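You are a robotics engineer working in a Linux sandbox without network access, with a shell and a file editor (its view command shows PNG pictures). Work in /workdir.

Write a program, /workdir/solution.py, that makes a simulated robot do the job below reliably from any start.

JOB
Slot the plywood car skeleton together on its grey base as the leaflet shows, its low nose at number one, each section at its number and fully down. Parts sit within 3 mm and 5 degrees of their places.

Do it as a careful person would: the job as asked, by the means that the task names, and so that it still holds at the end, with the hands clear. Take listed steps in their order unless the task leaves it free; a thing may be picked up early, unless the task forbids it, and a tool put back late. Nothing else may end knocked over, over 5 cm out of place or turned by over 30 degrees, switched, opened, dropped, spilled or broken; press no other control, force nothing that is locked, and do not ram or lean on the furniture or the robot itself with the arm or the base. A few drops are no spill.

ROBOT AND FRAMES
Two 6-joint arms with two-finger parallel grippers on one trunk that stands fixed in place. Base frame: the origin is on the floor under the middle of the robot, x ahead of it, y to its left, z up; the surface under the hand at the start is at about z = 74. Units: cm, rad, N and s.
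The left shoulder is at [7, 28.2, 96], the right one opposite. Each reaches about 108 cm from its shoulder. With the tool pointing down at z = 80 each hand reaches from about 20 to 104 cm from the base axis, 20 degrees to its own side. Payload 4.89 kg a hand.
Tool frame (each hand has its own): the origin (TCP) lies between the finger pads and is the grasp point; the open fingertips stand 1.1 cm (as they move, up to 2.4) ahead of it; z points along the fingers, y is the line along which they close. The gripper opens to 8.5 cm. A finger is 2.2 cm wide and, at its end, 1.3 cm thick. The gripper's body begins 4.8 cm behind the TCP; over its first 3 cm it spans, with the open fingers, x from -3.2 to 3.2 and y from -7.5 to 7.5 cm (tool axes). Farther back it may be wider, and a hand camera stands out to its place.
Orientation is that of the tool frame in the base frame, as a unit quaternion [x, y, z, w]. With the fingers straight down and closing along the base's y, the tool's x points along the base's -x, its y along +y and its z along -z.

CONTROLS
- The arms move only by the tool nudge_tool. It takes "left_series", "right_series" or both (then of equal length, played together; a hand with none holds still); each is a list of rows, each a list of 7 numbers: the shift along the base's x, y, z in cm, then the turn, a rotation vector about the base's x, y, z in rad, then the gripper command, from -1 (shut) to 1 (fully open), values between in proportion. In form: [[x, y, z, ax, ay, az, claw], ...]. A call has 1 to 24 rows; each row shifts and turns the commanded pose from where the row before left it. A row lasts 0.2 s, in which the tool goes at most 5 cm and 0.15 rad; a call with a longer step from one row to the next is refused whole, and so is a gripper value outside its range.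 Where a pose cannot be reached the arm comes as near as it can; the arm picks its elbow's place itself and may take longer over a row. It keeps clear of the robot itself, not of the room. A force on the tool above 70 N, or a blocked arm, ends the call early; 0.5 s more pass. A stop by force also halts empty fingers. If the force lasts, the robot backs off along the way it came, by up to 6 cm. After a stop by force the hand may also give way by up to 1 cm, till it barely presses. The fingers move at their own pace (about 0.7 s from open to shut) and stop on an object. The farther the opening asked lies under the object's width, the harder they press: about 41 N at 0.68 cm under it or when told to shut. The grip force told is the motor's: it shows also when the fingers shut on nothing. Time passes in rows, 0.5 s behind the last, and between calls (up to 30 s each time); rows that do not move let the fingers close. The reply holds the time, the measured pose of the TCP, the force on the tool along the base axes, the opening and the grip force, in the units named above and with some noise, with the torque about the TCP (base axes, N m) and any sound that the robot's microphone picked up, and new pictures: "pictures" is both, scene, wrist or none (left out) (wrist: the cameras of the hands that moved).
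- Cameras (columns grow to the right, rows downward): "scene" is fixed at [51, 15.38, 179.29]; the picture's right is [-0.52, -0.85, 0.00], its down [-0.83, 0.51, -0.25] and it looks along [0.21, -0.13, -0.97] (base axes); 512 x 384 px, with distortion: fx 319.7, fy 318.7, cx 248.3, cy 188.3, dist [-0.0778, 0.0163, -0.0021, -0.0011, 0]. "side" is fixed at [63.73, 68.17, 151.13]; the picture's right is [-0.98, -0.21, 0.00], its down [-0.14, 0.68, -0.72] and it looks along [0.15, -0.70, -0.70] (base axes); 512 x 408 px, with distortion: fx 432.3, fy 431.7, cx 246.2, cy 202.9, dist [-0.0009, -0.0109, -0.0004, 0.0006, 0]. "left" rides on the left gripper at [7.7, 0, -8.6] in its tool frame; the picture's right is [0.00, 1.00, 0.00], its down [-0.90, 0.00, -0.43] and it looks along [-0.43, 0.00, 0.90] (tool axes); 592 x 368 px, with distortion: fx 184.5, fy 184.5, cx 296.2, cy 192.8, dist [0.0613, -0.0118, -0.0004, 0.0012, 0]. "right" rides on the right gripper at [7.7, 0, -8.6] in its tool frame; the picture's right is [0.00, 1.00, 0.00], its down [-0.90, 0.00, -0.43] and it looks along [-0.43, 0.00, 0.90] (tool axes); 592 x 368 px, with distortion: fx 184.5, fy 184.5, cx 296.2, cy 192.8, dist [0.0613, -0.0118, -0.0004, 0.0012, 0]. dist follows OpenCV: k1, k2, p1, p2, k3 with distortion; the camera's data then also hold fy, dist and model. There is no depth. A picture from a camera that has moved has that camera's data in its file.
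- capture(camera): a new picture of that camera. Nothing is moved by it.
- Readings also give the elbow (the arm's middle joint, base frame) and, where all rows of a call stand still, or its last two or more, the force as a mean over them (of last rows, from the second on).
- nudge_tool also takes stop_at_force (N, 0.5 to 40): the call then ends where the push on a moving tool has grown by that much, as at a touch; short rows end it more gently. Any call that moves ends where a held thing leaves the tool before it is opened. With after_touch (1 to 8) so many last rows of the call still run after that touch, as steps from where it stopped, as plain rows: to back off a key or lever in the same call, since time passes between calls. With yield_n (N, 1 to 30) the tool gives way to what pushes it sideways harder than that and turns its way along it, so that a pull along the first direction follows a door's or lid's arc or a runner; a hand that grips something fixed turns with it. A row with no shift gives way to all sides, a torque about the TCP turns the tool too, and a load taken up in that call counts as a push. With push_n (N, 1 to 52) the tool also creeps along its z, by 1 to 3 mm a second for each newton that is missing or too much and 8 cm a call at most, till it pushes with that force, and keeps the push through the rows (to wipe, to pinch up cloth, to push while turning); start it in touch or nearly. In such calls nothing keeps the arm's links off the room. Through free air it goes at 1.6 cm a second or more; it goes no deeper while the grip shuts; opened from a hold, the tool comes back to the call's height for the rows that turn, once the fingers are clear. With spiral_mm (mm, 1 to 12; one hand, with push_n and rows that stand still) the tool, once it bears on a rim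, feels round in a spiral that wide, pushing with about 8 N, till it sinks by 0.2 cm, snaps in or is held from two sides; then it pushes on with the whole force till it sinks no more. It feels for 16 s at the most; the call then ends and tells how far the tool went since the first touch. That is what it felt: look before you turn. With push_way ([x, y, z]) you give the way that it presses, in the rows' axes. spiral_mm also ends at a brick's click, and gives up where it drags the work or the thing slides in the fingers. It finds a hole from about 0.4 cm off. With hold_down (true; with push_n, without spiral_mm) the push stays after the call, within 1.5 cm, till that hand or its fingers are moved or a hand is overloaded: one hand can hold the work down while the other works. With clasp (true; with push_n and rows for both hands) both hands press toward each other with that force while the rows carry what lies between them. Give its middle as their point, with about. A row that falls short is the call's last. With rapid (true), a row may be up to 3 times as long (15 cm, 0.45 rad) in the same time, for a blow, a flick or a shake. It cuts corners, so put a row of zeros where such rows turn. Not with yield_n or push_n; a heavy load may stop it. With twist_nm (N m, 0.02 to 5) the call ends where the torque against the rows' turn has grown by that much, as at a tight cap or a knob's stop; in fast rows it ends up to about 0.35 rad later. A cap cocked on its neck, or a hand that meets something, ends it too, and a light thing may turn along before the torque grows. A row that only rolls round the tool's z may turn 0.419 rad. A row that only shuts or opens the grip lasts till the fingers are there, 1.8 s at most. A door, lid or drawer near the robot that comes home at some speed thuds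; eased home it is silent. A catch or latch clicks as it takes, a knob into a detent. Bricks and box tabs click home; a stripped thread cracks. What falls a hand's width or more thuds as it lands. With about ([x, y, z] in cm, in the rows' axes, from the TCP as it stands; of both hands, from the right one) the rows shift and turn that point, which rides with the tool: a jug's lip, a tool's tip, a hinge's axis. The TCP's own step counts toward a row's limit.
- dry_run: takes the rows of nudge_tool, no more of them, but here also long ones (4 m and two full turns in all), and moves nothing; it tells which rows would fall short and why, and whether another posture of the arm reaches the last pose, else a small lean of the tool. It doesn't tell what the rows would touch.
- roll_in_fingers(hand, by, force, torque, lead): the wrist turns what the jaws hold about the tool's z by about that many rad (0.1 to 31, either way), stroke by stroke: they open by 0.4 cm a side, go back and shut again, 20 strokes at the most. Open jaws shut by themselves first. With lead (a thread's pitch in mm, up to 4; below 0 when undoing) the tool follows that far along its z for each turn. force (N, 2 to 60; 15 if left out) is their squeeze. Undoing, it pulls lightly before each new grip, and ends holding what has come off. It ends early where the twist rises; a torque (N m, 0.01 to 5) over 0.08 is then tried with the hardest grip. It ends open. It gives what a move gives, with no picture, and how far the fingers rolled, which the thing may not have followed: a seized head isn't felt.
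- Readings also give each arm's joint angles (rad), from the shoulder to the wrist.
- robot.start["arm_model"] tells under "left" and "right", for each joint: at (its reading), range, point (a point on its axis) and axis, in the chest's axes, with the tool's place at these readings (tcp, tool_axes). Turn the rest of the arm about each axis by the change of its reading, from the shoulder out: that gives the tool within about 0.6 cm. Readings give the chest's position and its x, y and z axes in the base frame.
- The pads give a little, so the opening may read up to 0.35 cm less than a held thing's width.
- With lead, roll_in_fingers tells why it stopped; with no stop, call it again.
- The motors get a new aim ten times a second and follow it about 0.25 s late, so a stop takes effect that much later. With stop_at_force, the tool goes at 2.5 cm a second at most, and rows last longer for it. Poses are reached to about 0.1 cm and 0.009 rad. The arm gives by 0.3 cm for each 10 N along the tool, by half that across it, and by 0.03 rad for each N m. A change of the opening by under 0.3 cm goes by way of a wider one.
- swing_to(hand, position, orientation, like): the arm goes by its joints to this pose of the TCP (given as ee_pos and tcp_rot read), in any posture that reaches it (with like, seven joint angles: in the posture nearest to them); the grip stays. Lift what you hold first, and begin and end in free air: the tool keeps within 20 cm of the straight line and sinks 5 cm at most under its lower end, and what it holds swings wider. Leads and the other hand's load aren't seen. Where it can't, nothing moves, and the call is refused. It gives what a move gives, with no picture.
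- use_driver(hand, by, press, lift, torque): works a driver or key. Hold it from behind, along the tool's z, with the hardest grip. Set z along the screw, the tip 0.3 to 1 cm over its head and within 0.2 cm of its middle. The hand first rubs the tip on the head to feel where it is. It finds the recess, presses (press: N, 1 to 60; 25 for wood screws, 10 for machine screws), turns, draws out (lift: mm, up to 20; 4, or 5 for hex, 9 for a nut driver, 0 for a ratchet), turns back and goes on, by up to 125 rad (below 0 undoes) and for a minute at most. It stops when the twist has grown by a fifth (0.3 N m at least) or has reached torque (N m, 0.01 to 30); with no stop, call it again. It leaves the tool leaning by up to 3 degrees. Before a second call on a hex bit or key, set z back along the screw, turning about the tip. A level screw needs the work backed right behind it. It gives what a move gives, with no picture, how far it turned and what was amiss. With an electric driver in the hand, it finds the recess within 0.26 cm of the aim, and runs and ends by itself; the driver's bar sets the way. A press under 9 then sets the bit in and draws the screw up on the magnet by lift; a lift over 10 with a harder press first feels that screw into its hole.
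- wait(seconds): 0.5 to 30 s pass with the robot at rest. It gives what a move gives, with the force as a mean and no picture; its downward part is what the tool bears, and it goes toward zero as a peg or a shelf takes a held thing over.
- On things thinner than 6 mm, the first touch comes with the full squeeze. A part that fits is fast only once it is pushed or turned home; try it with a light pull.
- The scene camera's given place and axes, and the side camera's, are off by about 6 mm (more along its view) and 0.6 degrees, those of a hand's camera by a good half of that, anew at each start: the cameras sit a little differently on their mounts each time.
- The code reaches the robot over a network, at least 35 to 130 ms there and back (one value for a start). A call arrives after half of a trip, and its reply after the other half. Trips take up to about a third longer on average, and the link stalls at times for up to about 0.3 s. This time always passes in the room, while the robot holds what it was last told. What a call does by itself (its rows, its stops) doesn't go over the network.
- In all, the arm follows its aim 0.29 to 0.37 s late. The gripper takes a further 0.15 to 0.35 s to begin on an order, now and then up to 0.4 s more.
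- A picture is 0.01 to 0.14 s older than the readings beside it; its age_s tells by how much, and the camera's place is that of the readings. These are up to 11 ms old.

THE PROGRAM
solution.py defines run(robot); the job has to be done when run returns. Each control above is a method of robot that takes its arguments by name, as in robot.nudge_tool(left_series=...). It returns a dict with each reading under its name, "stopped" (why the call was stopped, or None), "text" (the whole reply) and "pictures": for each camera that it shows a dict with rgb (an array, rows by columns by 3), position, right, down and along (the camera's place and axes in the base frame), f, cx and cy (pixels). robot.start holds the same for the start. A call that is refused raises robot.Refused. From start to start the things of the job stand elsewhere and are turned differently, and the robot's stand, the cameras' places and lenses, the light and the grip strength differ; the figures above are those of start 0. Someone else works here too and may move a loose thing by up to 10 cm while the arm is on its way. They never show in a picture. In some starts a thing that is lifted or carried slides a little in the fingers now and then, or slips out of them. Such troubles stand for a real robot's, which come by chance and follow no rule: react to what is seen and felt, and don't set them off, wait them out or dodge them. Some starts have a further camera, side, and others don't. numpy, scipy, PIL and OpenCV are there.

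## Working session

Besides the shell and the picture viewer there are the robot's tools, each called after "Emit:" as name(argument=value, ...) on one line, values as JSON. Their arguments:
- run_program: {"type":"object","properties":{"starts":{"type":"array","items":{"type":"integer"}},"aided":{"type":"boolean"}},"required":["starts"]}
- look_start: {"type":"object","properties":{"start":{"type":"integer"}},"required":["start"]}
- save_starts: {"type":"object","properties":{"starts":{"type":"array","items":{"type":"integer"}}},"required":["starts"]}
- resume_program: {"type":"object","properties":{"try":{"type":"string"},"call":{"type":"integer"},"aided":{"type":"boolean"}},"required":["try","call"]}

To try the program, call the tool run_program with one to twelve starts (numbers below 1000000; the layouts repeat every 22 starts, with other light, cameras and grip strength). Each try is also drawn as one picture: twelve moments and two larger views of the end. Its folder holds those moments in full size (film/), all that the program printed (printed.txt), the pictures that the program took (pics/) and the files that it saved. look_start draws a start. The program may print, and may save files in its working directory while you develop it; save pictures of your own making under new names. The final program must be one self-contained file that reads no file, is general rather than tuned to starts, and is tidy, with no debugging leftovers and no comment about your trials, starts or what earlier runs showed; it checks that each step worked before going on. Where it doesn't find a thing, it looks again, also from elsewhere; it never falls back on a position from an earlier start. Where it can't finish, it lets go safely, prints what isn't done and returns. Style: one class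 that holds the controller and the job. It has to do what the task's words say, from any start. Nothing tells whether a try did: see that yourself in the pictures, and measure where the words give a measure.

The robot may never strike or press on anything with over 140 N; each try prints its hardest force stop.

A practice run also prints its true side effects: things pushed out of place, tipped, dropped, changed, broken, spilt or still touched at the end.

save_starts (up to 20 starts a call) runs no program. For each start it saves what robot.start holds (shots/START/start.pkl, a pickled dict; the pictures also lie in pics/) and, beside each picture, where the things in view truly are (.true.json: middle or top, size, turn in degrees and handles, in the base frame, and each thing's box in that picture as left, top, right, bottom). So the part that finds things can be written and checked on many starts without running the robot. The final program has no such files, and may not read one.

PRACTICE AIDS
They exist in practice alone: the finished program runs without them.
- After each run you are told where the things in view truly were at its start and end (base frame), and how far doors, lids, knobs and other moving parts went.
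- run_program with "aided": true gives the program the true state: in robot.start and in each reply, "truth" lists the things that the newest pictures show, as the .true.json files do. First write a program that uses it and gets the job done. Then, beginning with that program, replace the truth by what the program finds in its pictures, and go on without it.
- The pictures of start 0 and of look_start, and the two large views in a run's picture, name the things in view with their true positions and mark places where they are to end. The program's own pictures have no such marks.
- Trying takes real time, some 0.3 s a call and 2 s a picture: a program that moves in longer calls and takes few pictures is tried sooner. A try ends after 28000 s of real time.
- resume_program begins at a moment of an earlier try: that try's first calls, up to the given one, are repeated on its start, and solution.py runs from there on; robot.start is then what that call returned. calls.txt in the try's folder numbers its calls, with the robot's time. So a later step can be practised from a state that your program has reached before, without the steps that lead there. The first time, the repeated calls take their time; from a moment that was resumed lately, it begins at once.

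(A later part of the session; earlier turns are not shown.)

```bash
cd /workdir && cat src/h_job.py
```

```text
# ------------------------------------------------------------------- the job

SAFE_LEVEL = 13.8
MOST_SETBACKS, MOST_STEPS = 8, 70
STILL = np.zeros(6)

# A lookout is the place of a hand's camera in the kit frame, with the tool's yaw and pitch.
BASE_LOOKOUTS = {hand: [((-2, 26 * side, 22), -90 * side, 40), ((-3, 11 * side, 24), -90 * side, 0), ((-8, 6 * side, 22), 0, 0),
                        ((-4, -5 * side, 23), 90 * side, 0), ((-22, 0, 18), 0, 40)] for hand, side in SIDE.items()}
CAR_LOOKOUTS = [lookout for side in (1, -1) for lookout in (
    ((-20, 9 * side, 20), 0, 35), ((6, 10 * side, 27), 0, 0), ((19, 19 * side, 23), -130 * side, 0))]
RACK_LOOKOUTS = [((7, 42, 22), -90, 15), ((-6, 29, 26), 0, 10)]
WHEEL_LOOKOUTS = [((-4, 0, 23), 0, 40), ((-8, -28, 30), 0, 5), ((6, -26, 28), 0, 20), ((8, -48, 28), 90, 20)]
SPARE_LOOKOUTS = RACK_LOOKOUTS + [((18, 22, 28), 0, 10), ((18, -8, 28), 0, 10)]
# The yaw, elevation and pitch from which a lost plate is looked for, at first and after that.
BEARINGS = ([(-105, 55, 30), (-55, 50, 35), (0, 85, 0), (0, 48, 37), (55, 50, 35), (105, 55, 30)],
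            [(-150, 68, 0), (-80, 38, 45), (80, 38, 45), (150, 68, 0)])


class SkeletonBuilder:
    """Drives both arms and builds the car. A step that goes wrong raises RuntimeError and is tried anew."""

    def __init__(self, robot):
        self.robot, self.readings = robot, robot.start
        chest = np.array(robot.start["chest position"])
        self.arms = {hand: arm_geometry(robot.start["arm_model"][hand], chest) for hand in HANDS}
        self.gapes, self.loads = dict.fromkeys(HANDS, FULL_OPENING), dict.fromkeys(HANDS)
        self.kit, self.mounts = shift(75, 0, BASE_TOP), {}
        self.profiles = [make_profile("the far side profile", 1), make_profile("the near side profile", -1)]
        self.sections = [make_section(number) for number in range(1, len(SECTIONS) + 1)]
        self.pockets = [SimpleNamespace(name=f"the {'far' if x > CAR_X else 'near'} {'front' if y > 0 else 'rear'} wheel",
                                        seat=shift(x, y, RADIUS) @ LENGTHWISE, placed=False, setbacks=[])
                        for x, y in POCKETS]
        self.loose_wheels, self.tried_grips, self.in_doubt = [], [], False

    # moving

    def pose(self, hand):
        pose = shift(*self.readings[hand + "_ee_pos"])
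        pose[:3, :3] = Rotation.from_quat(self.readings[hand + "_tcp_rot"]).as_matrix()
        return pose

    def opening(self, hand):
        return self.readings[hand + "_opening"]

    def holder(self):
        """The hand that holds something, if any."""
        return next((hand for hand in HANDS if self.loads[hand]), None)

    def check_loads(self):
        for hand, load in self.loads.items():
            if load and self.opening(hand) < 0.15:
                load.pose, self.loads[hand] = self.pose(hand) @ load.held, None
                raise RuntimeError("it slipped out of the fingers")

    def play(self, hand, steps, **guard):
        """Runs steps (a shift and a turn each) and tells whether they ended at a touch."""
        claw = 2 * self.gapes[hand] / FULL_OPENING - 1
        rows = [np.append(np.round(step, 4), claw).tolist() for step in steps]
        for start in range(0, len(rows), 24):
            self.readings = self.robot.nudge_tool(**{hand + "_series": rows[start:start + 24]}, **guard)
            stopped = self.readings["stopped"]
            if stopped and "as much as was asked" not in stopped:
                self.readings = self.robot.wait(seconds=1.5)
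                self.check_loads()
                raise RuntimeError(stopped)
            self.check_loads()
            if stopped:
                return True
        return False

    def follow(self, hand, poses):
        poses = [self.pose(hand)] + poses
        steps = [np.append(end[:3, 3] - start[:3, 3], rotvec(end @ inv(start))) for start, end in zip(poses, poses[1:])]
        rows = [step / count for step in steps
                for count in [int(max(norm(step[:3]) / 4.95, norm(step[3:]) / 0.148)) + 1] for _ in range(count)]
        self.play(hand, rows + [STILL])

    def slide(self, hand, way, pace=1.0, **guard):
        """Shifts a hand without turning it, and tells whether that ended at a touch."""
        count = int(norm(way) / pace) + 1
        return self.play(hand, [np.append(np.divide(way, count), np.zeros(3))] * count, **guard)

    def set_fingers(self, hand, gape):
        if gape != self.gapes[hand]:
            self.gapes[hand] = gape
            self.play(hand, [STILL])

    def raised(self, hand, pose):
        """The pose lifted until the arm and its load clear everything on the table."""
        cloud = arm_cloud(self.arms[hand], pose, self.gapes[hand])
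        lowest = np.min(cloud[:, 2] - cloud[:, 3])
        if load := self.loads[hand]:
            lowest = min(lowest, carry(pose @ load.held, load.points)[:, 2].min())
        return within_reach(self.arms[hand], shift(z=max(self.kit[2, 3] + SAFE_LEVEL - lowest, 0.0)) @ pose)

    def travel(self, hand, target, gape=None):
        """Goes up, and over everything on the table to a pose at or above the target."""
        arm, start = self.arms[hand], self.pose(hand)
        step = 3.0 if self.loads[hand] else 4.5
        top = self.raised(hand, start)
        way = [within_reach(arm, pose) for pose in between(arm, start, shift(z=top[2, 3] - start[2, 3]) @ start, step)]
        if gape not in (None, self.gapes[hand]):
            if top[2, 3] > start[2, 3] + 0.5:
                self.follow(hand, way)
            way, self.gapes[hand] = [], gape
        way += [self.raised(hand, pose) for pose in between(arm, top, self.raised(hand, target), step, 0.14)]
        self.follow(hand, way)

    def park(self, hand):
        if norm(self.pose(hand) - parked(hand)) > 1.0:
            self.travel(hand, parked(hand), None if self.loads[hand] else FULL_OPENING)

    def make_room(self, hand, poses):
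        """Parks the other hand unless it is well clear of the poses on its own side."""
        ends = (0, 0, 0), (0, 0, -24)
        idle = np.max(SIDE[hand] * carry(self.pose(OTHER[hand]), ends)[:, 1])
        if min(np.min(SIDE[hand] * carry(pose, ends)[:, 1]) for pose in poses) < idle + 13:
            self.park(OTHER[hand])

    def settle(self, hand, target, point, tolerance=0.07):
        """Brings the hand to a pose nearby, minding most where a point of the tool frame ends."""
        for _ in range(3):
            if norm(rotvec(target @ inv(self.pose(hand)))) < 0.011:
                break
            self.follow(hand, between(self.arms[hand], self.pose(hand), target, 1.0, 0.05))
        for _ in range(4):
            miss = carry(target, point) - carry(self.pose(hand), point)
            if norm(miss[:2]) < tolerance and abs(miss[2]) < 0.2 + tolerance:
                break
            self.slide(hand, miss)

    def lower(self, hand, target, point, stride=8.0, pace=0.5, way=UP):
        """Goes down to a pose in stages, the last against a way, until it is there or touches; returns the height left."""
        height = carry(self.pose(hand), point)[2] - carry(target, point)[2]
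        for left in [*np.arange(STANDOFF, height - 0.8, stride)[::-1], 0.0]:
            stage = within_reach(self.arms[hand], shift(*left * UP + min(left, STANDOFF) * (way - UP)) @ target)
            if self.slide(hand, carry(stage, point) - carry(self.pose(hand), point), pace, stop_at_force=5):
                break
            if left == STANDOFF and not self.loads[hand]:
                self.settle(hand, stage, point, 0.17)
        return carry(self.pose(hand), point)[2] - carry(target, point)[2]

    def feel_down(self, hand, goal, height):
        """Eases a load down to a height over its goal, giving way to what it meets; returns the height left."""
        point, way = self.loads[hand].held[:3, 3], np.zeros(3)
        for _ in range(12):
            left = carry(self.pose(hand), point)[2] - goal[2, 3] - height
            if left < 0.06:
                break
            way[2] = -min(0.3, left)
            self.play(hand, [np.append(way, np.zeros(3)), STILL, STILL])
            force = np.array(self.readings[hand + "_mean force"])
            torque = 100 * np.array(self.readings[hand + "_ft_torque"]) - np.cross(self.pose(hand)[:3, :3] @ point, force)
            tipping = torque @ goal[:3, 1]
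            way = np.clip(0.04 * np.sign(force) * np.maximum(np.abs(force) - 0.4, 0), -0.12, 0.12)
            way += 0.1 * np.sign(tipping) * (abs(tipping) > 25) * goal[:3, 0]
            if force[2] > 10:
                break
            if abs(tipping) > 45:
                self.slide(hand, way * (1, 1, 0) + 0.3 * UP)
                way = np.zeros(3)
        return carry(self.pose(hand), point)[2] - goal[2, 3] - height

    def shut_on(self, hand, thing, target, hold):
        """Shuts the fingers at a target; if they close on about the hold's width, the thing becomes the hand's load."""
        self.set_fingers(hand, 0.0)
        if 0.9 * hold.width - 0.2 < self.opening(hand) < (hold.width + hold.gape) / 2:
            thing.held = shift(*(inv(self.pose(hand)) @ target)[:3, 3] * (1, 0, 1)) @ inv(hold.grip)
            self.loads[hand] = thing
        return self.loads[hand] is thing

    def lift(self, hand, target, hold):
        """Lifts what was gripped at a target till it hangs square between the pads, or lowers it again; tells which."""
        for _ in range(3):
            if self.slide(hand, STANDOFF * UP, 0.5, stop_at_force=15):
                break
            if self.opening(hand) < hold.width + 0.2:
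                return True
        self.lower(hand, target, (0, 0, 0))
        return False

    def grasp(self, hand, thing, target, hold, way=UP):
        """Lowers the open fingers over a thing, shuts them on it and lifts it a little."""
        thing.origin = thing.pose
        if self.lower(hand, target, (0, 0, fingertips(hold.width)), way=way) > 0.4:
            trouble = "the fingers met something on their way down"
        elif not self.shut_on(hand, thing, target, hold):
            trouble = "the fingers did not close on it"
        elif not self.lift(hand, target, hold):
            trouble = "it did not come free"
        else:
            return
        self.release(hand, hold.gape, STANDOFF * way)
        raise RuntimeError(trouble)

    def release(self, hand, gape, way):
        self.loads[hand] = None
        self.set_fingers(hand, min(gape, FULL_OPENING))
        self.slide(hand, way, 1.5)

    def put_back(self):
        """Sets what a hand still holds down where it came from."""
        if hand := self.holder():
            load = self.loads[hand]
            target, point = load.origin @ inv(load.held), load.held[:3, 3]
            self.park(OTHER[hand])
            self.travel(hand, target)
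            self.settle(hand, self.raised(hand, target), point)
            self.lower(hand, target, point)
            self.release(hand, self.opening(hand) + LETTING_GO, STANDOFF * way_out(target))

    # looking

    def look(self, camera):
        picture = self.robot.capture(camera=camera)["pictures"][camera]
        view = make_view(camera, picture, self.opening(camera) if camera in HANDS else None)
        view.pose = view.pose @ self.mounts.get(camera, np.eye(4))
        return view

    def look_from(self, hand, lookouts):
        views = []
        for lookout in lookouts:
            self.park(OTHER[hand])
            self.travel(hand, self.kit @ tool_pose(*lookout), FULL_OPENING)
            views.append(self.look(hand))
        return views

    def look_around(self, lookouts):
        """Views from the lookouts, each taken by the hand that reaches it best."""
        def viewer(lookout):
            return max(HANDS, key=lambda hand: posture(self.arms[hand], self.kit @ tool_pose(*lookout))[0])

        hands = sorted(HANDS, key=lambda hand: -norm(self.pose(hand) - parked(hand)))
        return [view for hand in hands for view in self.look_from(hand, [each for each in lookouts if viewer(each) == hand])]

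    def resting(self, without=None):
        return [plate for plate in self.profiles + self.sections if plate.resting and plate is not without]

    def screened(self, views, without=None):
        """The views, knowing what the plates at rest cover in them."""
        return [veiled(view, self.resting(without)) for view in views]

    def solids(self, without=None):
        seated = [self.kit @ pocket.seat for pocket in self.pockets if pocket.placed]
        return fixtures(self.kit) + self.resting(without) + [wheel_solid(wheel) for wheel in seated]

    def surroundings(self, without=None):
        return self.solids(without) + [wheel_solid(wheel) for wheel in self.loose_wheels]

    def find_base(self):
        """Finds the base, and with its help how each camera truly sits; returns the views taken."""
        def overviews():
            yield self.look("scene")
            for each in HANDS:
                yield from self.look_from(each, [((-15, 10 * SIDE[each], 45), 0, 0)])

        for hand in HANDS:
            self.park(hand)
        for overview in overviews():
            score, kit = match_base(overview, self.kit, 45, range(0, 360, 5), 0.6)
            if score > 0.6:
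                break
        else:
            raise RuntimeError("the base was not found")
        self.kit = kit
        left = self.look_from("left", BASE_LOOKOUTS["left"][::-1] + RACK_LOOKOUTS)
        right = self.look_from("right", BASE_LOOKOUTS["right"] + WHEEL_LOOKOUTS)
        rough = match_base(left[2], self.kit, 4, range(-4, 5), 0.2)[1]
        kit, mounts, shares = calibrate(left[:5] + right[:5], rough)
        if np.median(shares) < 0.6:
            raise RuntimeError("the base could not be measured")
        self.kit, self.mounts = kit, mounts
        return [altered(view, pose=view.pose @ mounts[view.camera]) for view in left + right]

    def follow_base(self, views):
        """Measures the base anew, since its board slides on the table when it is pushed."""
        views = self.screened(views)
        kit, sure = fit_base(views, self.kit)
        if not sure:
            matches = [match_base(view, self.kit, 12, range(-30, 31, 3), 0.3) for view in views]
            kit, sure = fit_base(views, max(matches, key=first)[1])
        if sure:
            for plate in self.resting():
                plate.pose = kit @ inv(self.kit) @ plate.pose
            self.kit = kit

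    def find_wheels(self, views):
        """Finds the seated and the loose wheels; returns how many are accounted for.

        A wheel that was seen seated counts as gone only if its pocket looks empty and a loose one too many shows.
        """
        views, emptied = self.screened(views), []
        for pocket in self.pockets:
            pose, share = fit_wheel(views, self.kit @ pocket.seat, 0.6, 0.3, 0.02)
            if share > 0.55 and is_seated(pose, self.kit @ pocket.seat):
                pocket.placed = True
            elif pocket.placed:
                emptied.append((share, pocket))
        seated = [self.kit @ pocket.seat for pocket in self.pockets if pocket.placed]
        fits = [fit_wheel(views, guess, 1.0, 0.5, 0.08) for guess in self.loose_wheels + spot_wheels(views, self.kit)]
        wheels = []
        for pose, share in sorted(fits, key=lambda fit: -fit[1]):
            if share > 0.75 and all(norm((pose - other)[:3, 3]) > 1.2 for other in seated + wheels):
                wheels.append(pose)
        for _, pocket in sorted(emptied, key=first)[:max(len(seated + wheels) - len(self.pockets), 0)]:
            pocket.placed = False
        empty = sum(not pocket.placed for pocket in self.pockets)
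        self.loose_wheels = wheels[:empty]
        return len(self.pockets) - empty + len(self.loose_wheels)

    def find_plate(self, plate):
        """Looks from all round for a plate that is not where it was thought to be."""
        spot = np.clip(carry(inv(self.kit), plate.pose[:3, 3]), (-5, -25, 0), (24, 33, 0))
        views = []
        for bearings, enough in zip(BEARINGS, (0.72, 0.62)):
            views += self.look_around([(carry(turn("z", yaw) @ turn("y", rise), (-31, 0, 0)) + spot, yaw, pitch)
                                       for yaw, rise, pitch in bearings])
            self.follow_base(views)
            if self.check_plate(plate, views):
                return
            score, pose = locate_plate(self.screened(views), self.kit, plate, self.resting())
            if score > enough:
                plate.pose, plate.resting = pose, True
                return
        raise RuntimeError("it was not found")

    def check_plate(self, plate, views):
        """Tells whether a plate shows at its place in the car, fully down."""
        goal = self.kit @ plate.seats[0]
        plate.placed = plate.resting = sits_at(self.screened(views, plate), plate, goal)
        plate.pose = goal if plate.placed else plate.pose
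        return plate.placed

    def survey(self):
        views = self.find_base()
        holders = [[shift(x, 0, BOARD) @ turn("z", yaw) for yaw in (90, -90)] for x in PROFILE_HOLDERS]
        holders += [[shift(x, y, BOARD) @ LENGTHWISE for x, y in SECTION_HOLDERS]] * len(self.sections)
        matches = [(*match_crest(views if plate.colour is None else views[5:7], plate, self.kit @ places), plate)
                   for plate, places in zip(self.profiles + self.sections, holders)]
        for score, pose, plate in sorted(matches, key=first, reverse=True):
            plate.pose, plate.home = pose, inv(self.kit) @ pose
            plate.resting = score > 0.18 and all(norm((pose - other.pose)[:3, 3]) > 2.0 for other in self.resting(plate))
        self.find_wheels(views)

    def inspect(self):
        """Checks what has been built so far, and finds the wheels that are still loose."""
        wheels_in = all(pocket.placed for pocket in self.pockets)
        views = self.look_around(CAR_LOOKOUTS + ([] if wheels_in else WHEEL_LOOKOUTS[1:]))
        self.follow_base(views)
        for profile in self.profiles:
            if profile.placed and not self.sections[0].placed:
                self.check_plate(profile, views)
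        if self.find_wheels(views) < len(self.pockets):
            self.find_wheels(views + self.look_around(SPARE_LOOKOUTS + (WHEEL_LOOKOUTS[1:] if wheels_in else [])))
        self.in_doubt = False

    # plates

    def take_plate(self, plate, goals):
        """Grips a plate and lifts it; returns the goal that suits the grip, or None."""
        plan = plan_plate(self.arms, self.surroundings(plate), plate, goals, self.tried_grips)
        plate.resting = False
        if plan is None:
            raise RuntimeError("the fingers cannot get at it")
        hand, pick = plan.hand, plate.pose @ plan.pick
        standoff = shift(*STANDOFF * way_out(pick))
        self.tried_grips.append(pick)
        self.make_room(hand, [pick, parked(OTHER[hand]) if plan.goal is None else plan.goal @ plan.grip])
        self.travel(hand, standoff @ pick, plan.gape)
        if plate.pose[2, 2] > 0.99:
            pose, shares = fit_standing([self.look(hand)], plate, plate.pose)
            if shares[0] < 0.5:
                raise RuntimeError("it was not where it had been")
            plate.pose, pick = pose, pose @ plan.pick
        self.settle(hand, self.raised(hand, standoff @ pick), (0, 0, fingertips(plan.width)), 0.4)
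        self.grasp(hand, plate, pick, plan, way_out(pick))
        return plan.goal

    def hand_over(self, plate, goals):
        """Passes a plate to the other hand, which takes it so that it can be set in; returns the goal for that."""
        giver = self.holder()
        taker = OTHER[giver]
        plan = plan_handover(self.arms, self.surroundings(plate), plate, goals, giver, self.opening(giver))
        if plan is None:
            raise RuntimeError("it cannot be set in as it is held")
        self.park(taker)
        self.travel(giver, plan.pose @ inv(plate.held))
        self.travel(taker, plan.pose @ plan.grip @ shift(z=-PASSING_STANDOFF), plan.gape)
        pose = self.pose(giver) @ plate.held
        for advance, slack in ((0.0, 1.5), (4.0, 0.6)):
            pose, shares = fit_plate([self.look(hand) for hand in HANDS], plate, pose, slack)
            target = pose @ plan.grip
            self.settle(taker, target @ shift(z=-4.0), (0, 0, fingertips(plan.width)), 0.2)
            if shares.max() < 0.45 or self.slide(taker, advance * target[:3, 2], 0.5, stop_at_force=5):
                break
        else:
            if self.shut_on(taker, plate, target, plan):
                self.release(giver, self.opening(giver) + LETTING_GO, -PASSING_STANDOFF * self.pose(giver)[:3, 2])
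                self.park(giver)
                plate.origin = self.kit @ plate.home
                return plan.goal
        self.release(taker, plan.gape, -PASSING_STANDOFF * self.pose(taker)[:3, 2])
        raise RuntimeError("the other hand could not take it")

    def watch_plate(self, hand, plate, searches):
        """Measures with the other hand's camera how a plate sits in a hand."""
        view = self.look(OTHER[hand])
        for search in searches:
            pose, shares = fit_facing(view, plate, self.pose(hand) @ plate.held, search)
            if shares[0] > 0.45:
                plate.held = inv(self.pose(hand)) @ pose
                return
        raise RuntimeError("it could not be seen in the hand")

    def insert(self, plate, goal):
        """Carries a plate over its goal, eases it down into its forks or slots and lets go of it."""
        hand = self.holder()
        x, y, z = carry(inv(self.kit), goal[:3, 3])
        if plate.colour is None:
            aside = min(SIDE[hand] * inv(plate.held)[0, 3], 0.0)
            lookout, mouth = ((x - 27, SIDE[hand] * aside, 20), 0, 50), FORK_HEIGHT
        else:
            lookout = (x, y - 28 * SIDE[hand], 20), 90 * SIDE[hand], 50
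            mouth = np.interp(y - 0.55 * np.sign(y + 1), self.profiles[0].xs, self.profiles[0].tops) - z
        entry = shift(z=mouth + 0.5) @ goal
        self.travel(hand, goal @ inv(plate.held))
        self.travel(OTHER[hand], self.kit @ tool_pose(*lookout), FULL_OPENING)
        self.watch_plate(hand, plate, (2.0, 4.0))
        self.settle(hand, self.raised(hand, goal @ inv(plate.held)), plate.held[:3, 3], 0.4)
        if self.lower(hand, entry @ inv(plate.held), plate.held[:3, 3]) > 0.4:
            raise RuntimeError("it met something on its way down")
        self.watch_plate(hand, plate, (0.8,))
        self.settle(hand, entry @ inv(plate.held), plate.held[:3, 3])
        if plate.colour is None and self.feel_down(hand, goal, 1.6) > 0.2:
            raise RuntimeError("it did not pass the stops")
        for _ in range(3):
            left = self.lower(hand, goal @ inv(plate.held), plate.held[:3, 3], 3.0, 0.4)
            if left < 0.2 or plate.colour is None or self.feel_down(hand, goal, max(left - 1.0, 0.0)) > 0.3:
                break
        if left > 1.8:
            raise RuntimeError("it did not go down")
        plate.pose = goal
        self.release(hand, PLY_GAPE, 3.0 * UP)

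    def place_plate(self, plate):
        hand, goals = self.holder(), list(self.kit @ plate.seats)
        if hand:
            goal = plan_insertion(self.arms[hand], self.surroundings(plate), plate, goals, inv(plate.held))[1]
        else:
            goal = self.take_plate(plate, goals)
        self.insert(plate, self.hand_over(plate, goals) if goal is None else goal)
        if not self.check_plate(plate, [self.look(hand) for hand in HANDS]):
            raise RuntimeError("it does not sit in its place")

    # wheels

    def sight_wheel(self, hand, wheel, slack):
        pose, share = fit_wheel(self.screened([self.look(hand)]), wheel, slack, 0.03, 0.01)
        if share < 0.5:
            raise RuntimeError("it was not where it had been")
        return pose

    def take_wheel(self, seats):
        plan = plan_wheel(self.arms, self.solids(), self.loose_wheels, seats, self.tried_grips)
        if plan is None:
            raise RuntimeError("no wheel was found within reach")
        hand, grip, hub = plan.hand, plan.grip, inv(plan.grip)[:3, 3]
        self.tried_grips.append(plan.frame @ grip)
        self.make_room(hand, [frame @ grip for frame in (plan.frame, *seats)])
        self.travel(hand, plan.frame @ grip, plan.gape)
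        wheel = self.sight_wheel(hand, plan.frame, 1.0)
        self.settle(hand, self.raised(hand, wheel @ grip), hub, 0.6)
        if self.slide(hand, carry(shift(z=5) @ wheel @ grip, hub) - carry(self.pose(hand), hub), 0.5, stop_at_force=5):
            raise RuntimeError("the fingers met something on their way down")
        wheel = self.sight_wheel(hand, wheel, 0.6)
        self.settle(hand, shift(z=5) @ wheel @ grip, hub, 0.25)
        self.grasp(hand, SimpleNamespace(pose=wheel, points=RADIUS * circle(12)[:, [0, 2, 1]]), wheel @ grip, plan)
        self.loose_wheels = [other for other in self.loose_wheels if other is not plan.wheel]

    def watch_wheel(self, hand):
        """Measures with its own camera how a wheel sits in a hand."""
        wheel, share = fit_wheel(self.screened([self.look(hand)]), self.pose(hand) @ self.loads[hand].held, 0.8, 0.5, 0.15)
        if share > 0.7:
            self.loads[hand].held = inv(self.pose(hand)) @ wheel

    def place_wheel(self, pocket):
        """Carries a wheel round the car to a pocket, or to the relay if it cannot be set in as it is held."""
        seat = self.kit @ pocket.seat
        seats = seat, self.kit @ RELAY
        if not self.holder():
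            self.take_wheel(seats)
        hand = self.holder()
        wheel, along = self.loads[hand], self.kit[:3, 1]
        goal = plan_seating(self.arms[hand], self.surroundings(), seats, inv(wheel.held))[1]
        if goal is None:
            raise RuntimeError("it cannot be set in as it is held")
        abreast = shift(*along * (along @ (self.pose(hand) - goal)[:3, 3])) @ goal
        for stop in (abreast, goal):
            self.travel(hand, stop @ inv(wheel.held))
        self.watch_wheel(hand)
        self.settle(hand, self.raised(hand, goal @ inv(wheel.held)), wheel.held[:3, 3], 0.3)
        if self.lower(hand, shift(z=1.2) @ goal @ inv(wheel.held), wheel.held[:3, 3], 12.0) > 0.4:
            raise RuntimeError("it met something on its way down")
        self.watch_wheel(hand)
        self.settle(hand, shift(z=1.2) @ goal @ inv(wheel.held), wheel.held[:3, 3], 0.1)
        if self.feel_down(hand, goal, 0.0) > 0.25:
            raise RuntimeError("it did not go down")
        self.release(hand, WHEEL_RELEASE, 4.0 * UP)
        pocket.placed = is_seated(self.sight_wheel(hand, goal, 0.6), seat)
        if not pocket.placed:
            raise RuntimeError("it does not sit in its pocket")

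    # the whole

    def attempt(self, step, *arguments):
        """Runs a step; returns what went wrong in it, or None."""
        try:
            step(*arguments)
        except (RuntimeError, self.robot.Refused) as setback:
            self.in_doubt = True
            return str(setback)

    def persist(self, step, *arguments):
        """Runs a step until it works, a few times at the most, and tells whether it did."""
        return any(self.attempt(step, *arguments) is None for _ in range(3))

    def advance(self, stage, part):
        """Does the next thing that a part needs. The car is looked over after a setback, and between the stages."""
        if self.holder() and len(part.setbacks) % 3 == 0:
            self.put_back()
        elif not self.holder() and stage is not self.pockets and not part.resting:
            self.find_plate(part)
        elif not self.holder() and self.in_doubt:
            self.inspect()
        else:
            place = self.place_wheel if stage is self.pockets else self.place_plate
            place(part)
            self.in_doubt = all(each.placed for each in stage)

    def unfinished(self):
        """The parts that are not in place, each with its stage, in the leaflet's order."""
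        return [(stage, part) for stage in (self.profiles, self.pockets, self.sections) for part in stage if not part.placed]

    def assemble(self):
        for _ in range(MOST_STEPS):
            if not self.unfinished():
                return
            stage, part = self.unfinished()[0]
            if setback := self.attempt(self.advance, stage, part):
                part.setbacks.append(setback)
                if len(part.setbacks) == MOST_SETBACKS:
                    return

    def build(self):
        if self.persist(self.survey):
            self.assemble()
        else:
            print("The base was not found.")
        self.persist(self.put_back)
        for hand in HANDS:
            self.persist(self.park, hand)
        for _, part in self.unfinished():
            print(f"Not done: {part.name} is not in place.", *(f"Last try: {last}." for last in part.setbacks[-1:]))


def run(robot):
    SkeletonBuilder(robot).build()
```

```bash
cd /workdir && cat src/a_geo.py src/g_plan.py
```

```text
"""Slots the plywood car skeleton together on its grey base.

Poses are 4 x 4 matrices, lengths are in cm. The kit frame has its origin in the
middle of the grey plate's top, x away from the numbers, y toward number one.
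A plate's frame is at the middle of its foot, x along it, y through it, z up.
A wheel's frame is at its centre, y along its axle.
"""
from functools import lru_cache
from itertools import product
from operator import itemgetter
from types import SimpleNamespace

import cv2
import numpy as np
from scipy.ndimage import gaussian_filter
from scipy.spatial.distance import cdist
from scipy.spatial.transform import Rotation

inv = np.linalg.inv
norm = np.linalg.norm
first = itemgetter(0)


# ------------------------------------------------------------------ geometry

def shift(x=0.0, y=0.0, z=0.0):
    pose = np.eye(4)
    pose[:3, 3] = x, y, z
    return pose


def twist(rotvec):
    pose = np.eye(4)
    pose[:3, :3] = cv2.Rodrigues(np.asarray(rotvec, float))[0]
    return pose


def turn(axis, degrees):
    return twist(np.radians(degrees) * np.eye(3)["xyz".index(axis)])


def rotvec(pose):
    return Rotation.from_matrix(pose[:3, :3]).as_rotvec()


def carry(pose, points):
    """The points of a frame, in the frame that the pose is given in."""
    return np.asarray(points, float) @ pose[:3, :3].T + pose[:3, 3]


def unit(vectors):
    return vectors / np.maximum(norm(vectors, axis=-1, keepdims=True), 1e-9)


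def spun(pose, vector):
    """The pose turned about its own origin by a rotation vector in base axes."""
    result = twist(vector) @ pose
    result[:3, 3] = pose[:3, 3]
    return result


def altered(record, **changes):
    return SimpleNamespace(**{**vars(record), **changes})


DOWN = turn("y", 180)
UP = np.array([0.0, 0.0, 1.0])
HANDS = ("left", "right")
OTHER = {"left": "right", "right": "left"}
SIDE = {"left": 1, "right": -1}


# ---------------------------------------------------------------- the robot

FULL_OPENING = 8.5
CAMERA_PLACE = np.array([7.7, 0.0, -8.6])
CAMERA_SLANT = 25.5
ARM_RADIUS = 7.0


def arm_geometry(model, chest):
    """The few lengths that decide what an arm reaches."""
    points, axes = np.array(model["point"]), np.array(model["axis"])
    across = axes[1]
    forward = (points[6] - points[5]) @ axes[5]
    wrist = points[5] + forward * axes[5]
    links = [points[3] - points[1], points[4] - points[3]]
    tool = np.array(model["tcp"]) - wrist
    return SimpleNamespace(
        shoulder=points[0] + chest, offset=(wrist - points[0]) @ across,
        length=sum(norm(link - (link @ across) * across) for link in links),
        wrist=abs(forward), tool=norm(tool), roll=model["range"][6][1],
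        branch=np.sign(forward * np.cross(across, tool) @ axes[5]))


def posture(arm, pose):
    """How much reach is to spare at a pose (below 0: none), the last joint's turn, and the wrist's three joints."""
    ahead = pose[:3, 2]
    wrist = pose[:3, 3] - arm.tool * ahead - arm.shoulder
    radius = max(np.hypot(wrist[0], wrist[1]), 30.0)
    heading = np.arctan2(wrist[1], wrist[0]) - np.arcsin(arm.offset / radius)
    nx, ny = -np.sin(heading), np.cos(heading)
    link = arm.branch * np.array([ny * ahead[2], -nx * ahead[2], nx * ahead[1] - ny * ahead[0]])
    bend = norm(link)
    link /= max(bend, 1e-9)
    roll = np.arctan2(link @ pose[:3, 1], -link @ pose[:3, 0])
    joints = wrist, wrist - arm.wrist * link, wrist - arm.wrist * link - arm.offset * np.array([nx, ny, 0.0])
    span = norm(joints[2])
    spare = min(arm.length - span, span - 25.0, 40 * (bend - 0.3), 40 * (arm.roll - 0.12 - abs(roll)))
    return spare, roll, joints


def split_turn(pose):
    """A tool pose as a lean (rotation vector) after a turn about the vertical."""
    axis = np.cross(-UP, pose[:3, 2])
    lean = unit(axis) * np.arctan2(norm(axis), -pose[2, 2])
    upright = twist(-lean) @ pose
    return lean, np.arctan2(-upright[1, 0], -upright[0, 0])


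def between(arm, start, end, step=3.0, angle=0.1):
    """Poses along a straight line, turning the way round that the last joint allows."""
    (lean0, yaw0), (lean1, yaw1) = split_turn(start), split_turn(end)
    roll = posture(arm, start)[1] - posture(arm, end)[1]
    yaw = roll + (yaw1 - yaw0 - roll + np.pi) % (2 * np.pi) - np.pi
    way = end[:3, 3] - start[:3, 3]
    count = int(max(norm(way) / step, (abs(yaw) + norm(lean1 - lean0)) / angle)) + 1
    return [shift(*(start[:3, 3] + t * way)) @ twist(lean0 + t * (lean1 - lean0))
            @ twist((yaw0 + t * yaw) * UP) @ DOWN for t in np.arange(1, count + 1) / count]


def fingertips(opening):
    """How far the fingertips stand ahead of the TCP."""
    return np.sqrt(5.72 ** 2 - (opening / 2 - 0.55) ** 2) - 3.3


def tool_pose(camera, yaw, pitch):
    """The tool pose that puts the hand's camera at a place, the fingers raised by pitch."""
    return shift(*camera) @ turn("z", yaw) @ turn("y", -pitch) @ DOWN @ shift(*-CAMERA_PLACE)


# ------------------------------------------------------------ choosing grips

PLY_GAPE, PASSING_GAPE, WHEEL_GAPE, WHEEL_RELEASE = 1.1, 2.6, 7.2, 6.3
STANDOFF, PASSING_STANDOFF, LETTING_GO = 2.8, 9.0, 1.2
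DETOUR_COST = 14.0
MEETING_PLACE = (62.0, 0.0, 110.0)


def parked(hand):
    return shift(52, 46 * SIDE[hand], 102) @ DOWN


def way_out(pose):
    """The steepest way up within the plane between the pads."""
    return unit(UP - pose[2, 1] * pose[:3, 1])


def cheapest(options, further_cost):
    """The least cost and its option among (cost, option) pairs, when a further cost is added to each."""
    best = np.inf, None
    for cost, option in sorted(options, key=first):
        if cost >= best[0]:
            break
        best = min(best, (cost + further_cost(option), option), key=first)
    return best


def reach_cost(arm, pose):
    spare = min(posture(arm, pose)[0], posture(arm, shift(*STANDOFF * way_out(pose)) @ pose)[0])
    return np.inf if spare < 0.1 else 1.5 * max(0.0, 3.0 - spare)


def gap_cost(gap, wanted):
    return np.inf if gap < 0.08 else 6 * max(0.0, 1 - gap / wanted) ** 2


def room_cost(clouds, solids, wanted):
    """The cost of the least gap between the clouds and the solids, given the gap that is wanted."""
    cloud = np.concatenate(clouds)
    cloud, least = cloud[cloud[:, 2] - cloud[:, 3] < BASE_TOP + 16], wanted
    for solid in solids:
        if least > 0:
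            least = gaps(solid, cloud).min(initial=least)
    return gap_cost(least, wanted)


def meeting_cost(cloud, other, wanted):
    """The cost of the least gap between two clouds, given the gap that is wanted."""
    return gap_cost(np.min(cdist(cloud[:, :3], other[:, :3]) - cloud[:, 3:] - other[:, 3]) - 0.4, wanted)


def repeat_cost(tried, pose):
    """The cost of a pose like those that the fingers have tried before."""
    return sum(4.0 for other in tried if norm((pose - other) * (4, 4, 4, 1)) < 2.5)


def pinches(plate, skews):
    """Ways to pinch a plate at its rim; skews are angles between it and the pads before they shut.

    pick is the tool's pose in the plate's frame before the pads shut, grip is the one after.
    """
    places = np.arange(-14.7, 14.8, 4.2) if plate.colour is None else (0, -1.5, 1.5, -4.5, 4.5)
    rims = [shift(x, 0, np.interp(x, plate.xs, plate.tops)) for x in places] + [shift(x) @ DOWN for x in places]
    rims += [shift(side * plate.xs[-1], 0, 4.0) @ turn("y", 90 * side) for side in (1, -1)]
    for lean, flip, depth in product(range(-60, 61, 10), (0, 180), (2.2, 1.6, 1.0)):
        tool = shift(z=-depth / 2) @ turn("y", lean) @ turn("z", flip) @ DOWN @ shift(z=-fingertips(2 * HALF_PLY))
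        for skew in skews:
            pick, grip = (shift(z=-depth / 2) @ turn("x", angle) @ tool for angle in (skew, 0))
            cost = abs(lean) / 25 + (2.2 - depth) ** 2 + 3 * min(abs(skew), 3) + abs(skew) / 8
            for rim in rims:
                yield SimpleNamespace(cost=cost + 0.25 * abs(rim[0, 3]), pick=rim @ pick, grip=rim @ grip,
                                      width=2 * HALF_PLY, gape=PLY_GAPE + round(abs(skew) / 20))


def spans(plate):
    """Ways to take a lying plate between its foot and its top edge, where it is narrow enough."""
    places = (14.7, 10.5) if plate.colour is None else (0,)
    for x, side, flip, depth in product(places, (90, -90), (0, 180), (0.0, 0.8)):
        width = np.interp(x - 1.1, plate.xs, plate.tops)
        grip = (shift(x, 0, width / 2) @ turn("x", side) @ turn("z", flip) @ DOWN
                @ shift(z=HALF_PLY + depth - fingertips(width)))
        if width < FULL_OPENING - 0.6:
            yield SimpleNamespace(cost=1 - depth, pick=grip, grip=grip, width=width, gape=min(width + 1.4, FULL_OPENING))


def plan_insertion(arm, solids, plate, goals, grip):
    """The cost of the best of the goals for a plate that is held with a grip, and that goal."""
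    def crowding(goal):
        return room_cost([arm_cloud(arm, goal @ grip, PLY_GAPE)], [altered(plate, pose=goal)] + solids, 0.35)

    return cheapest([(reach_cost(arm, goal @ grip), goal) for goal in goals], crowding)


def plan_plate(arms, solids, plate, goals, tried):
    """The best hand, hold and goal for a plate at rest, or None. With no goal it is to change hands first."""
    options = []
    for hold in [*pinches(plate, (0, 1.5, -1.5, 3, -3, 20, -20, 40, -40)), *spans(plate)]:
        pick = plate.pose @ hold.pick
        for hand in HANDS if pick[2, 2] < -0.4 else ():
            arm = arms[hand]
            cost = hold.cost + reach_cost(arm, pick) + repeat_cost(tried, pick)
            if cost < np.inf:
                options.append((cost + DETOUR_COST, altered(hold, hand=hand, goal=None)))
                options += [(cost + reach_cost(arm, goal @ hold.grip), altered(hold, hand=hand, goal=goal))
                            for goal in goals if hold.grip[2, 2] < -0.4]

    def crowding(plan):
        arm, pick = arms[plan.hand], plate.pose @ plan.pick
        above = shift(*STANDOFF * way_out(pick)) @ pick
        cost = room_cost([arm_cloud(arm, pick, plan.gape)], [plate] + solids, 0.35)
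        if cost < np.inf:
            others = [hand_cloud(pick, plan.width)] + [hand_cloud(shift(z=z) @ above, plan.gape) for z in (0, 3)]
            cost = max(cost, room_cost(others, solids, 0.35))
        if cost < np.inf and plan.goal is not None:
            end = plan.goal @ plan.grip
            cost += room_cost([arm_cloud(arm, end, PLY_GAPE)], [altered(plate, pose=plan.goal)] + solids, 0.35)
            cost += 0.1 * abs(posture(arm, pick)[1] - posture(arm, end)[1])
        return cost

    return cheapest(options, crowding)[1]


def plan_handover(arms, solids, plate, goals, giver, opening):
    """The other hand's hold on a held plate, with the plate's pose in the air for it and its goal; or None."""
    taker, giving = OTHER[giver], inv(plate.held)
    holds = [altered(hold, gape=PASSING_GAPE) for hold in pinches(plate, (0,)) if hold.grip[2, 2] < -0.4]
    holding = hand_cloud(giving, opening + LETTING_GO)

    def suitability(hold):
        cost = meeting_cost(holding, hand_cloud(hold.grip, hold.gape), 2.0)
        if cost == np.inf:
            return cost
        setting, hold.goal = plan_insertion(arms[taker], solids, plate, goals, hold.grip)
        return cost + setting

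    plan = cheapest([(hold.cost + 6 * (hold.grip[:3, 2] @ giving[:3, 2]) ** 2, hold) for hold in holds], suitability)[1]
    if plan is None:
        return None
    grips, openings = {giver: giving, taker: plan.grip}, {giver: FULL_OPENING, taker: plan.gape}

    def crowding(pose):
        cost, outline = 0.0, np.c_[carry(pose, plate.points), np.zeros(len(plate.points))]
        for hand, still in OTHER.items():
            obstacles = np.r_[arm_cloud(arms[still], pose @ grips[still], openings[still])[::-3], outline]
            way = between(arms[hand], parked(hand), pose @ grips[hand] @ shift(z=-PASSING_STANDOFF), 8.0, 0.4)
            cost += max(meeting_cost(arm_cloud(arms[hand], step, openings[hand])[::-3], obstacles, 5.0)
                        + reach_cost(arms[hand], step) for step in way)
        links = [arm_cloud(arms[hand], pose @ grips[hand], openings[hand]) for hand in HANDS]
        return cost + meeting_cost(*(cloud[cloud[:, 3] == ARM_RADIUS] for cloud in links), 10.0)

    middle = shift(*-(giving + plan.grip)[:3, 3] / 2)
    poses = [shift(*MEETING_PLACE) @ twist(vector) @ middle for vector in Rotation.random(3000, 0).as_rotvec()]
    plan.pose = cheapest([(sum(reach_cost(arms[hand], tool) + 4 * (1 + tool[2, 2]) ** 2 + 4 * SIDE[hand] * tool[1, 2] + 4
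                               for hand in HANDS for tool in [pose @ grips[hand]]), pose)
                          for pose in poses if all((pose @ grip)[2, 2] < 0 for grip in grips.values())], crowding)[1]
    return None if plan.pose is None else plan


def wheel_holds(lying):
    """Ways to take a wheel across its tread; grip is the tool's pose in its frame. The hub should show to the camera."""
    def hold(cost, grip):
        edge_on = abs(unit(carry(grip, CAMERA_PLACE))[1]) < 0.25
        return SimpleNamespace(cost=cost + 3 * edge_on, grip=grip, width=2 * RADIUS, gape=WHEEL_GAPE)

    for flip in (90, -90):
        straight = turn("z", flip) @ DOWN
        if lying:
            for pitch, side in product(range(40, 91, 10), (1, -1)):
                leaning = turn("x", side * pitch) @ straight
                corners = carry(leaning, [(x, 0, fingertips(2 * RADIUS)) for x in (1.1, -1.1)])
                lowest = corners[np.argmax(side * corners[:, 1])]
                yield hold(1 + min(pitch - 35, 90 - pitch) / 20,
                           shift(*(0.5 * side * AXLE - lowest * (0, 1, pitch < 65))) @ leaning)
        else:
            for pitch, back in product(range(-40, 41, 10), (0.4, 1.1)):
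                yield hold(abs(pitch) / 25 + back, turn("x", pitch) @ straight @ shift(z=-back))


def wheel_approach(arm, solids, wheel, grip, gape, tried=()):
    """The cost of the best way to bring a grip onto a wheel at rest, and the wheel's frame for it."""
    def crowding(frame):
        pose = frame @ grip
        cost = room_cost([arm_cloud(arm, pose, gape), hand_cloud(pose, 2 * RADIUS)], solids, 0.7)
        sight = np.linspace((*carry(pose, CAMERA_PLACE) + 6 * UP, 0), (*wheel[:3, 3] + UP, 0), 60)
        return cost + any(gaps(solid, sight).min() < 0 for solid in solids) if cost < np.inf else cost

    rolls = [(0, roll) for roll in range(0, 360, 20)] if is_lying(wheel) else [(abs(r) / 12, r) for r in (0, -10, 10, -20, 20)]
    frames = [(cost, wheel @ turn("y", roll)) for cost, roll in rolls]
    return cheapest([(cost + reach_cost(arm, frame @ grip) + repeat_cost(tried, frame @ grip), frame)
                     for cost, frame in frames], crowding)


def plan_seating(arm, solids, seats, grip):
    """The cost of standing a wheel that is held with a grip on the first of the seats that it can, and its frame there."""
    upright = turn("y", np.degrees(np.arctan2(grip[0, 2], -grip[2, 2])))
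    for detours, seat in enumerate(seats):
        cost, frame = min((wheel_approach(arm, solids, seat @ turn("z", flip) @ upright, grip, WHEEL_RELEASE)
                           for flip in (0, 180)), key=first)
        if frame is not None:
            return cost + detours * DETOUR_COST, frame
    return np.inf, None


def plan_wheel(arms, solids, wheels, seats, tried):
    """The best wheel, hand and hold for the seats, or None. A wheel that is in the way of the first seat goes first."""
    holds = {lying: list(wheel_holds(lying)) for lying in (False, True)}

    @lru_cache(None)
    def seating(hand, lying, index):
        return plan_seating(arms[hand], solids, seats, holds[lying][index].grip)[0]

    def complete(plan):
        cost = seating(plan.hand, is_lying(plan.wheel), plan.index)
        if cost == np.inf:
            return cost
        others = [wheel_solid(wheel) for wheel in wheels if wheel is not plan.wheel]
        picking, plan.frame = wheel_approach(arms[plan.hand], solids + others, plan.wheel, plan.grip, plan.gape, tried)
        return picking + cost

    options = []
    for wheel, hand in product(wheels, HANDS):
        distance = norm((wheel - seats[0])[:2, 3])
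        far = np.interp(distance, (0, 9, 13, 100), (0, 1, 16, 17)) + max(0.0, -SIDE[hand] * wheel[1, 3]) / 50
        options += [(hold.cost + far, altered(hold, wheel=wheel, hand=hand, index=index))
                    for index, hold in enumerate(holds[is_lying(wheel)])]
    return cheapest(options, complete)[1]
```

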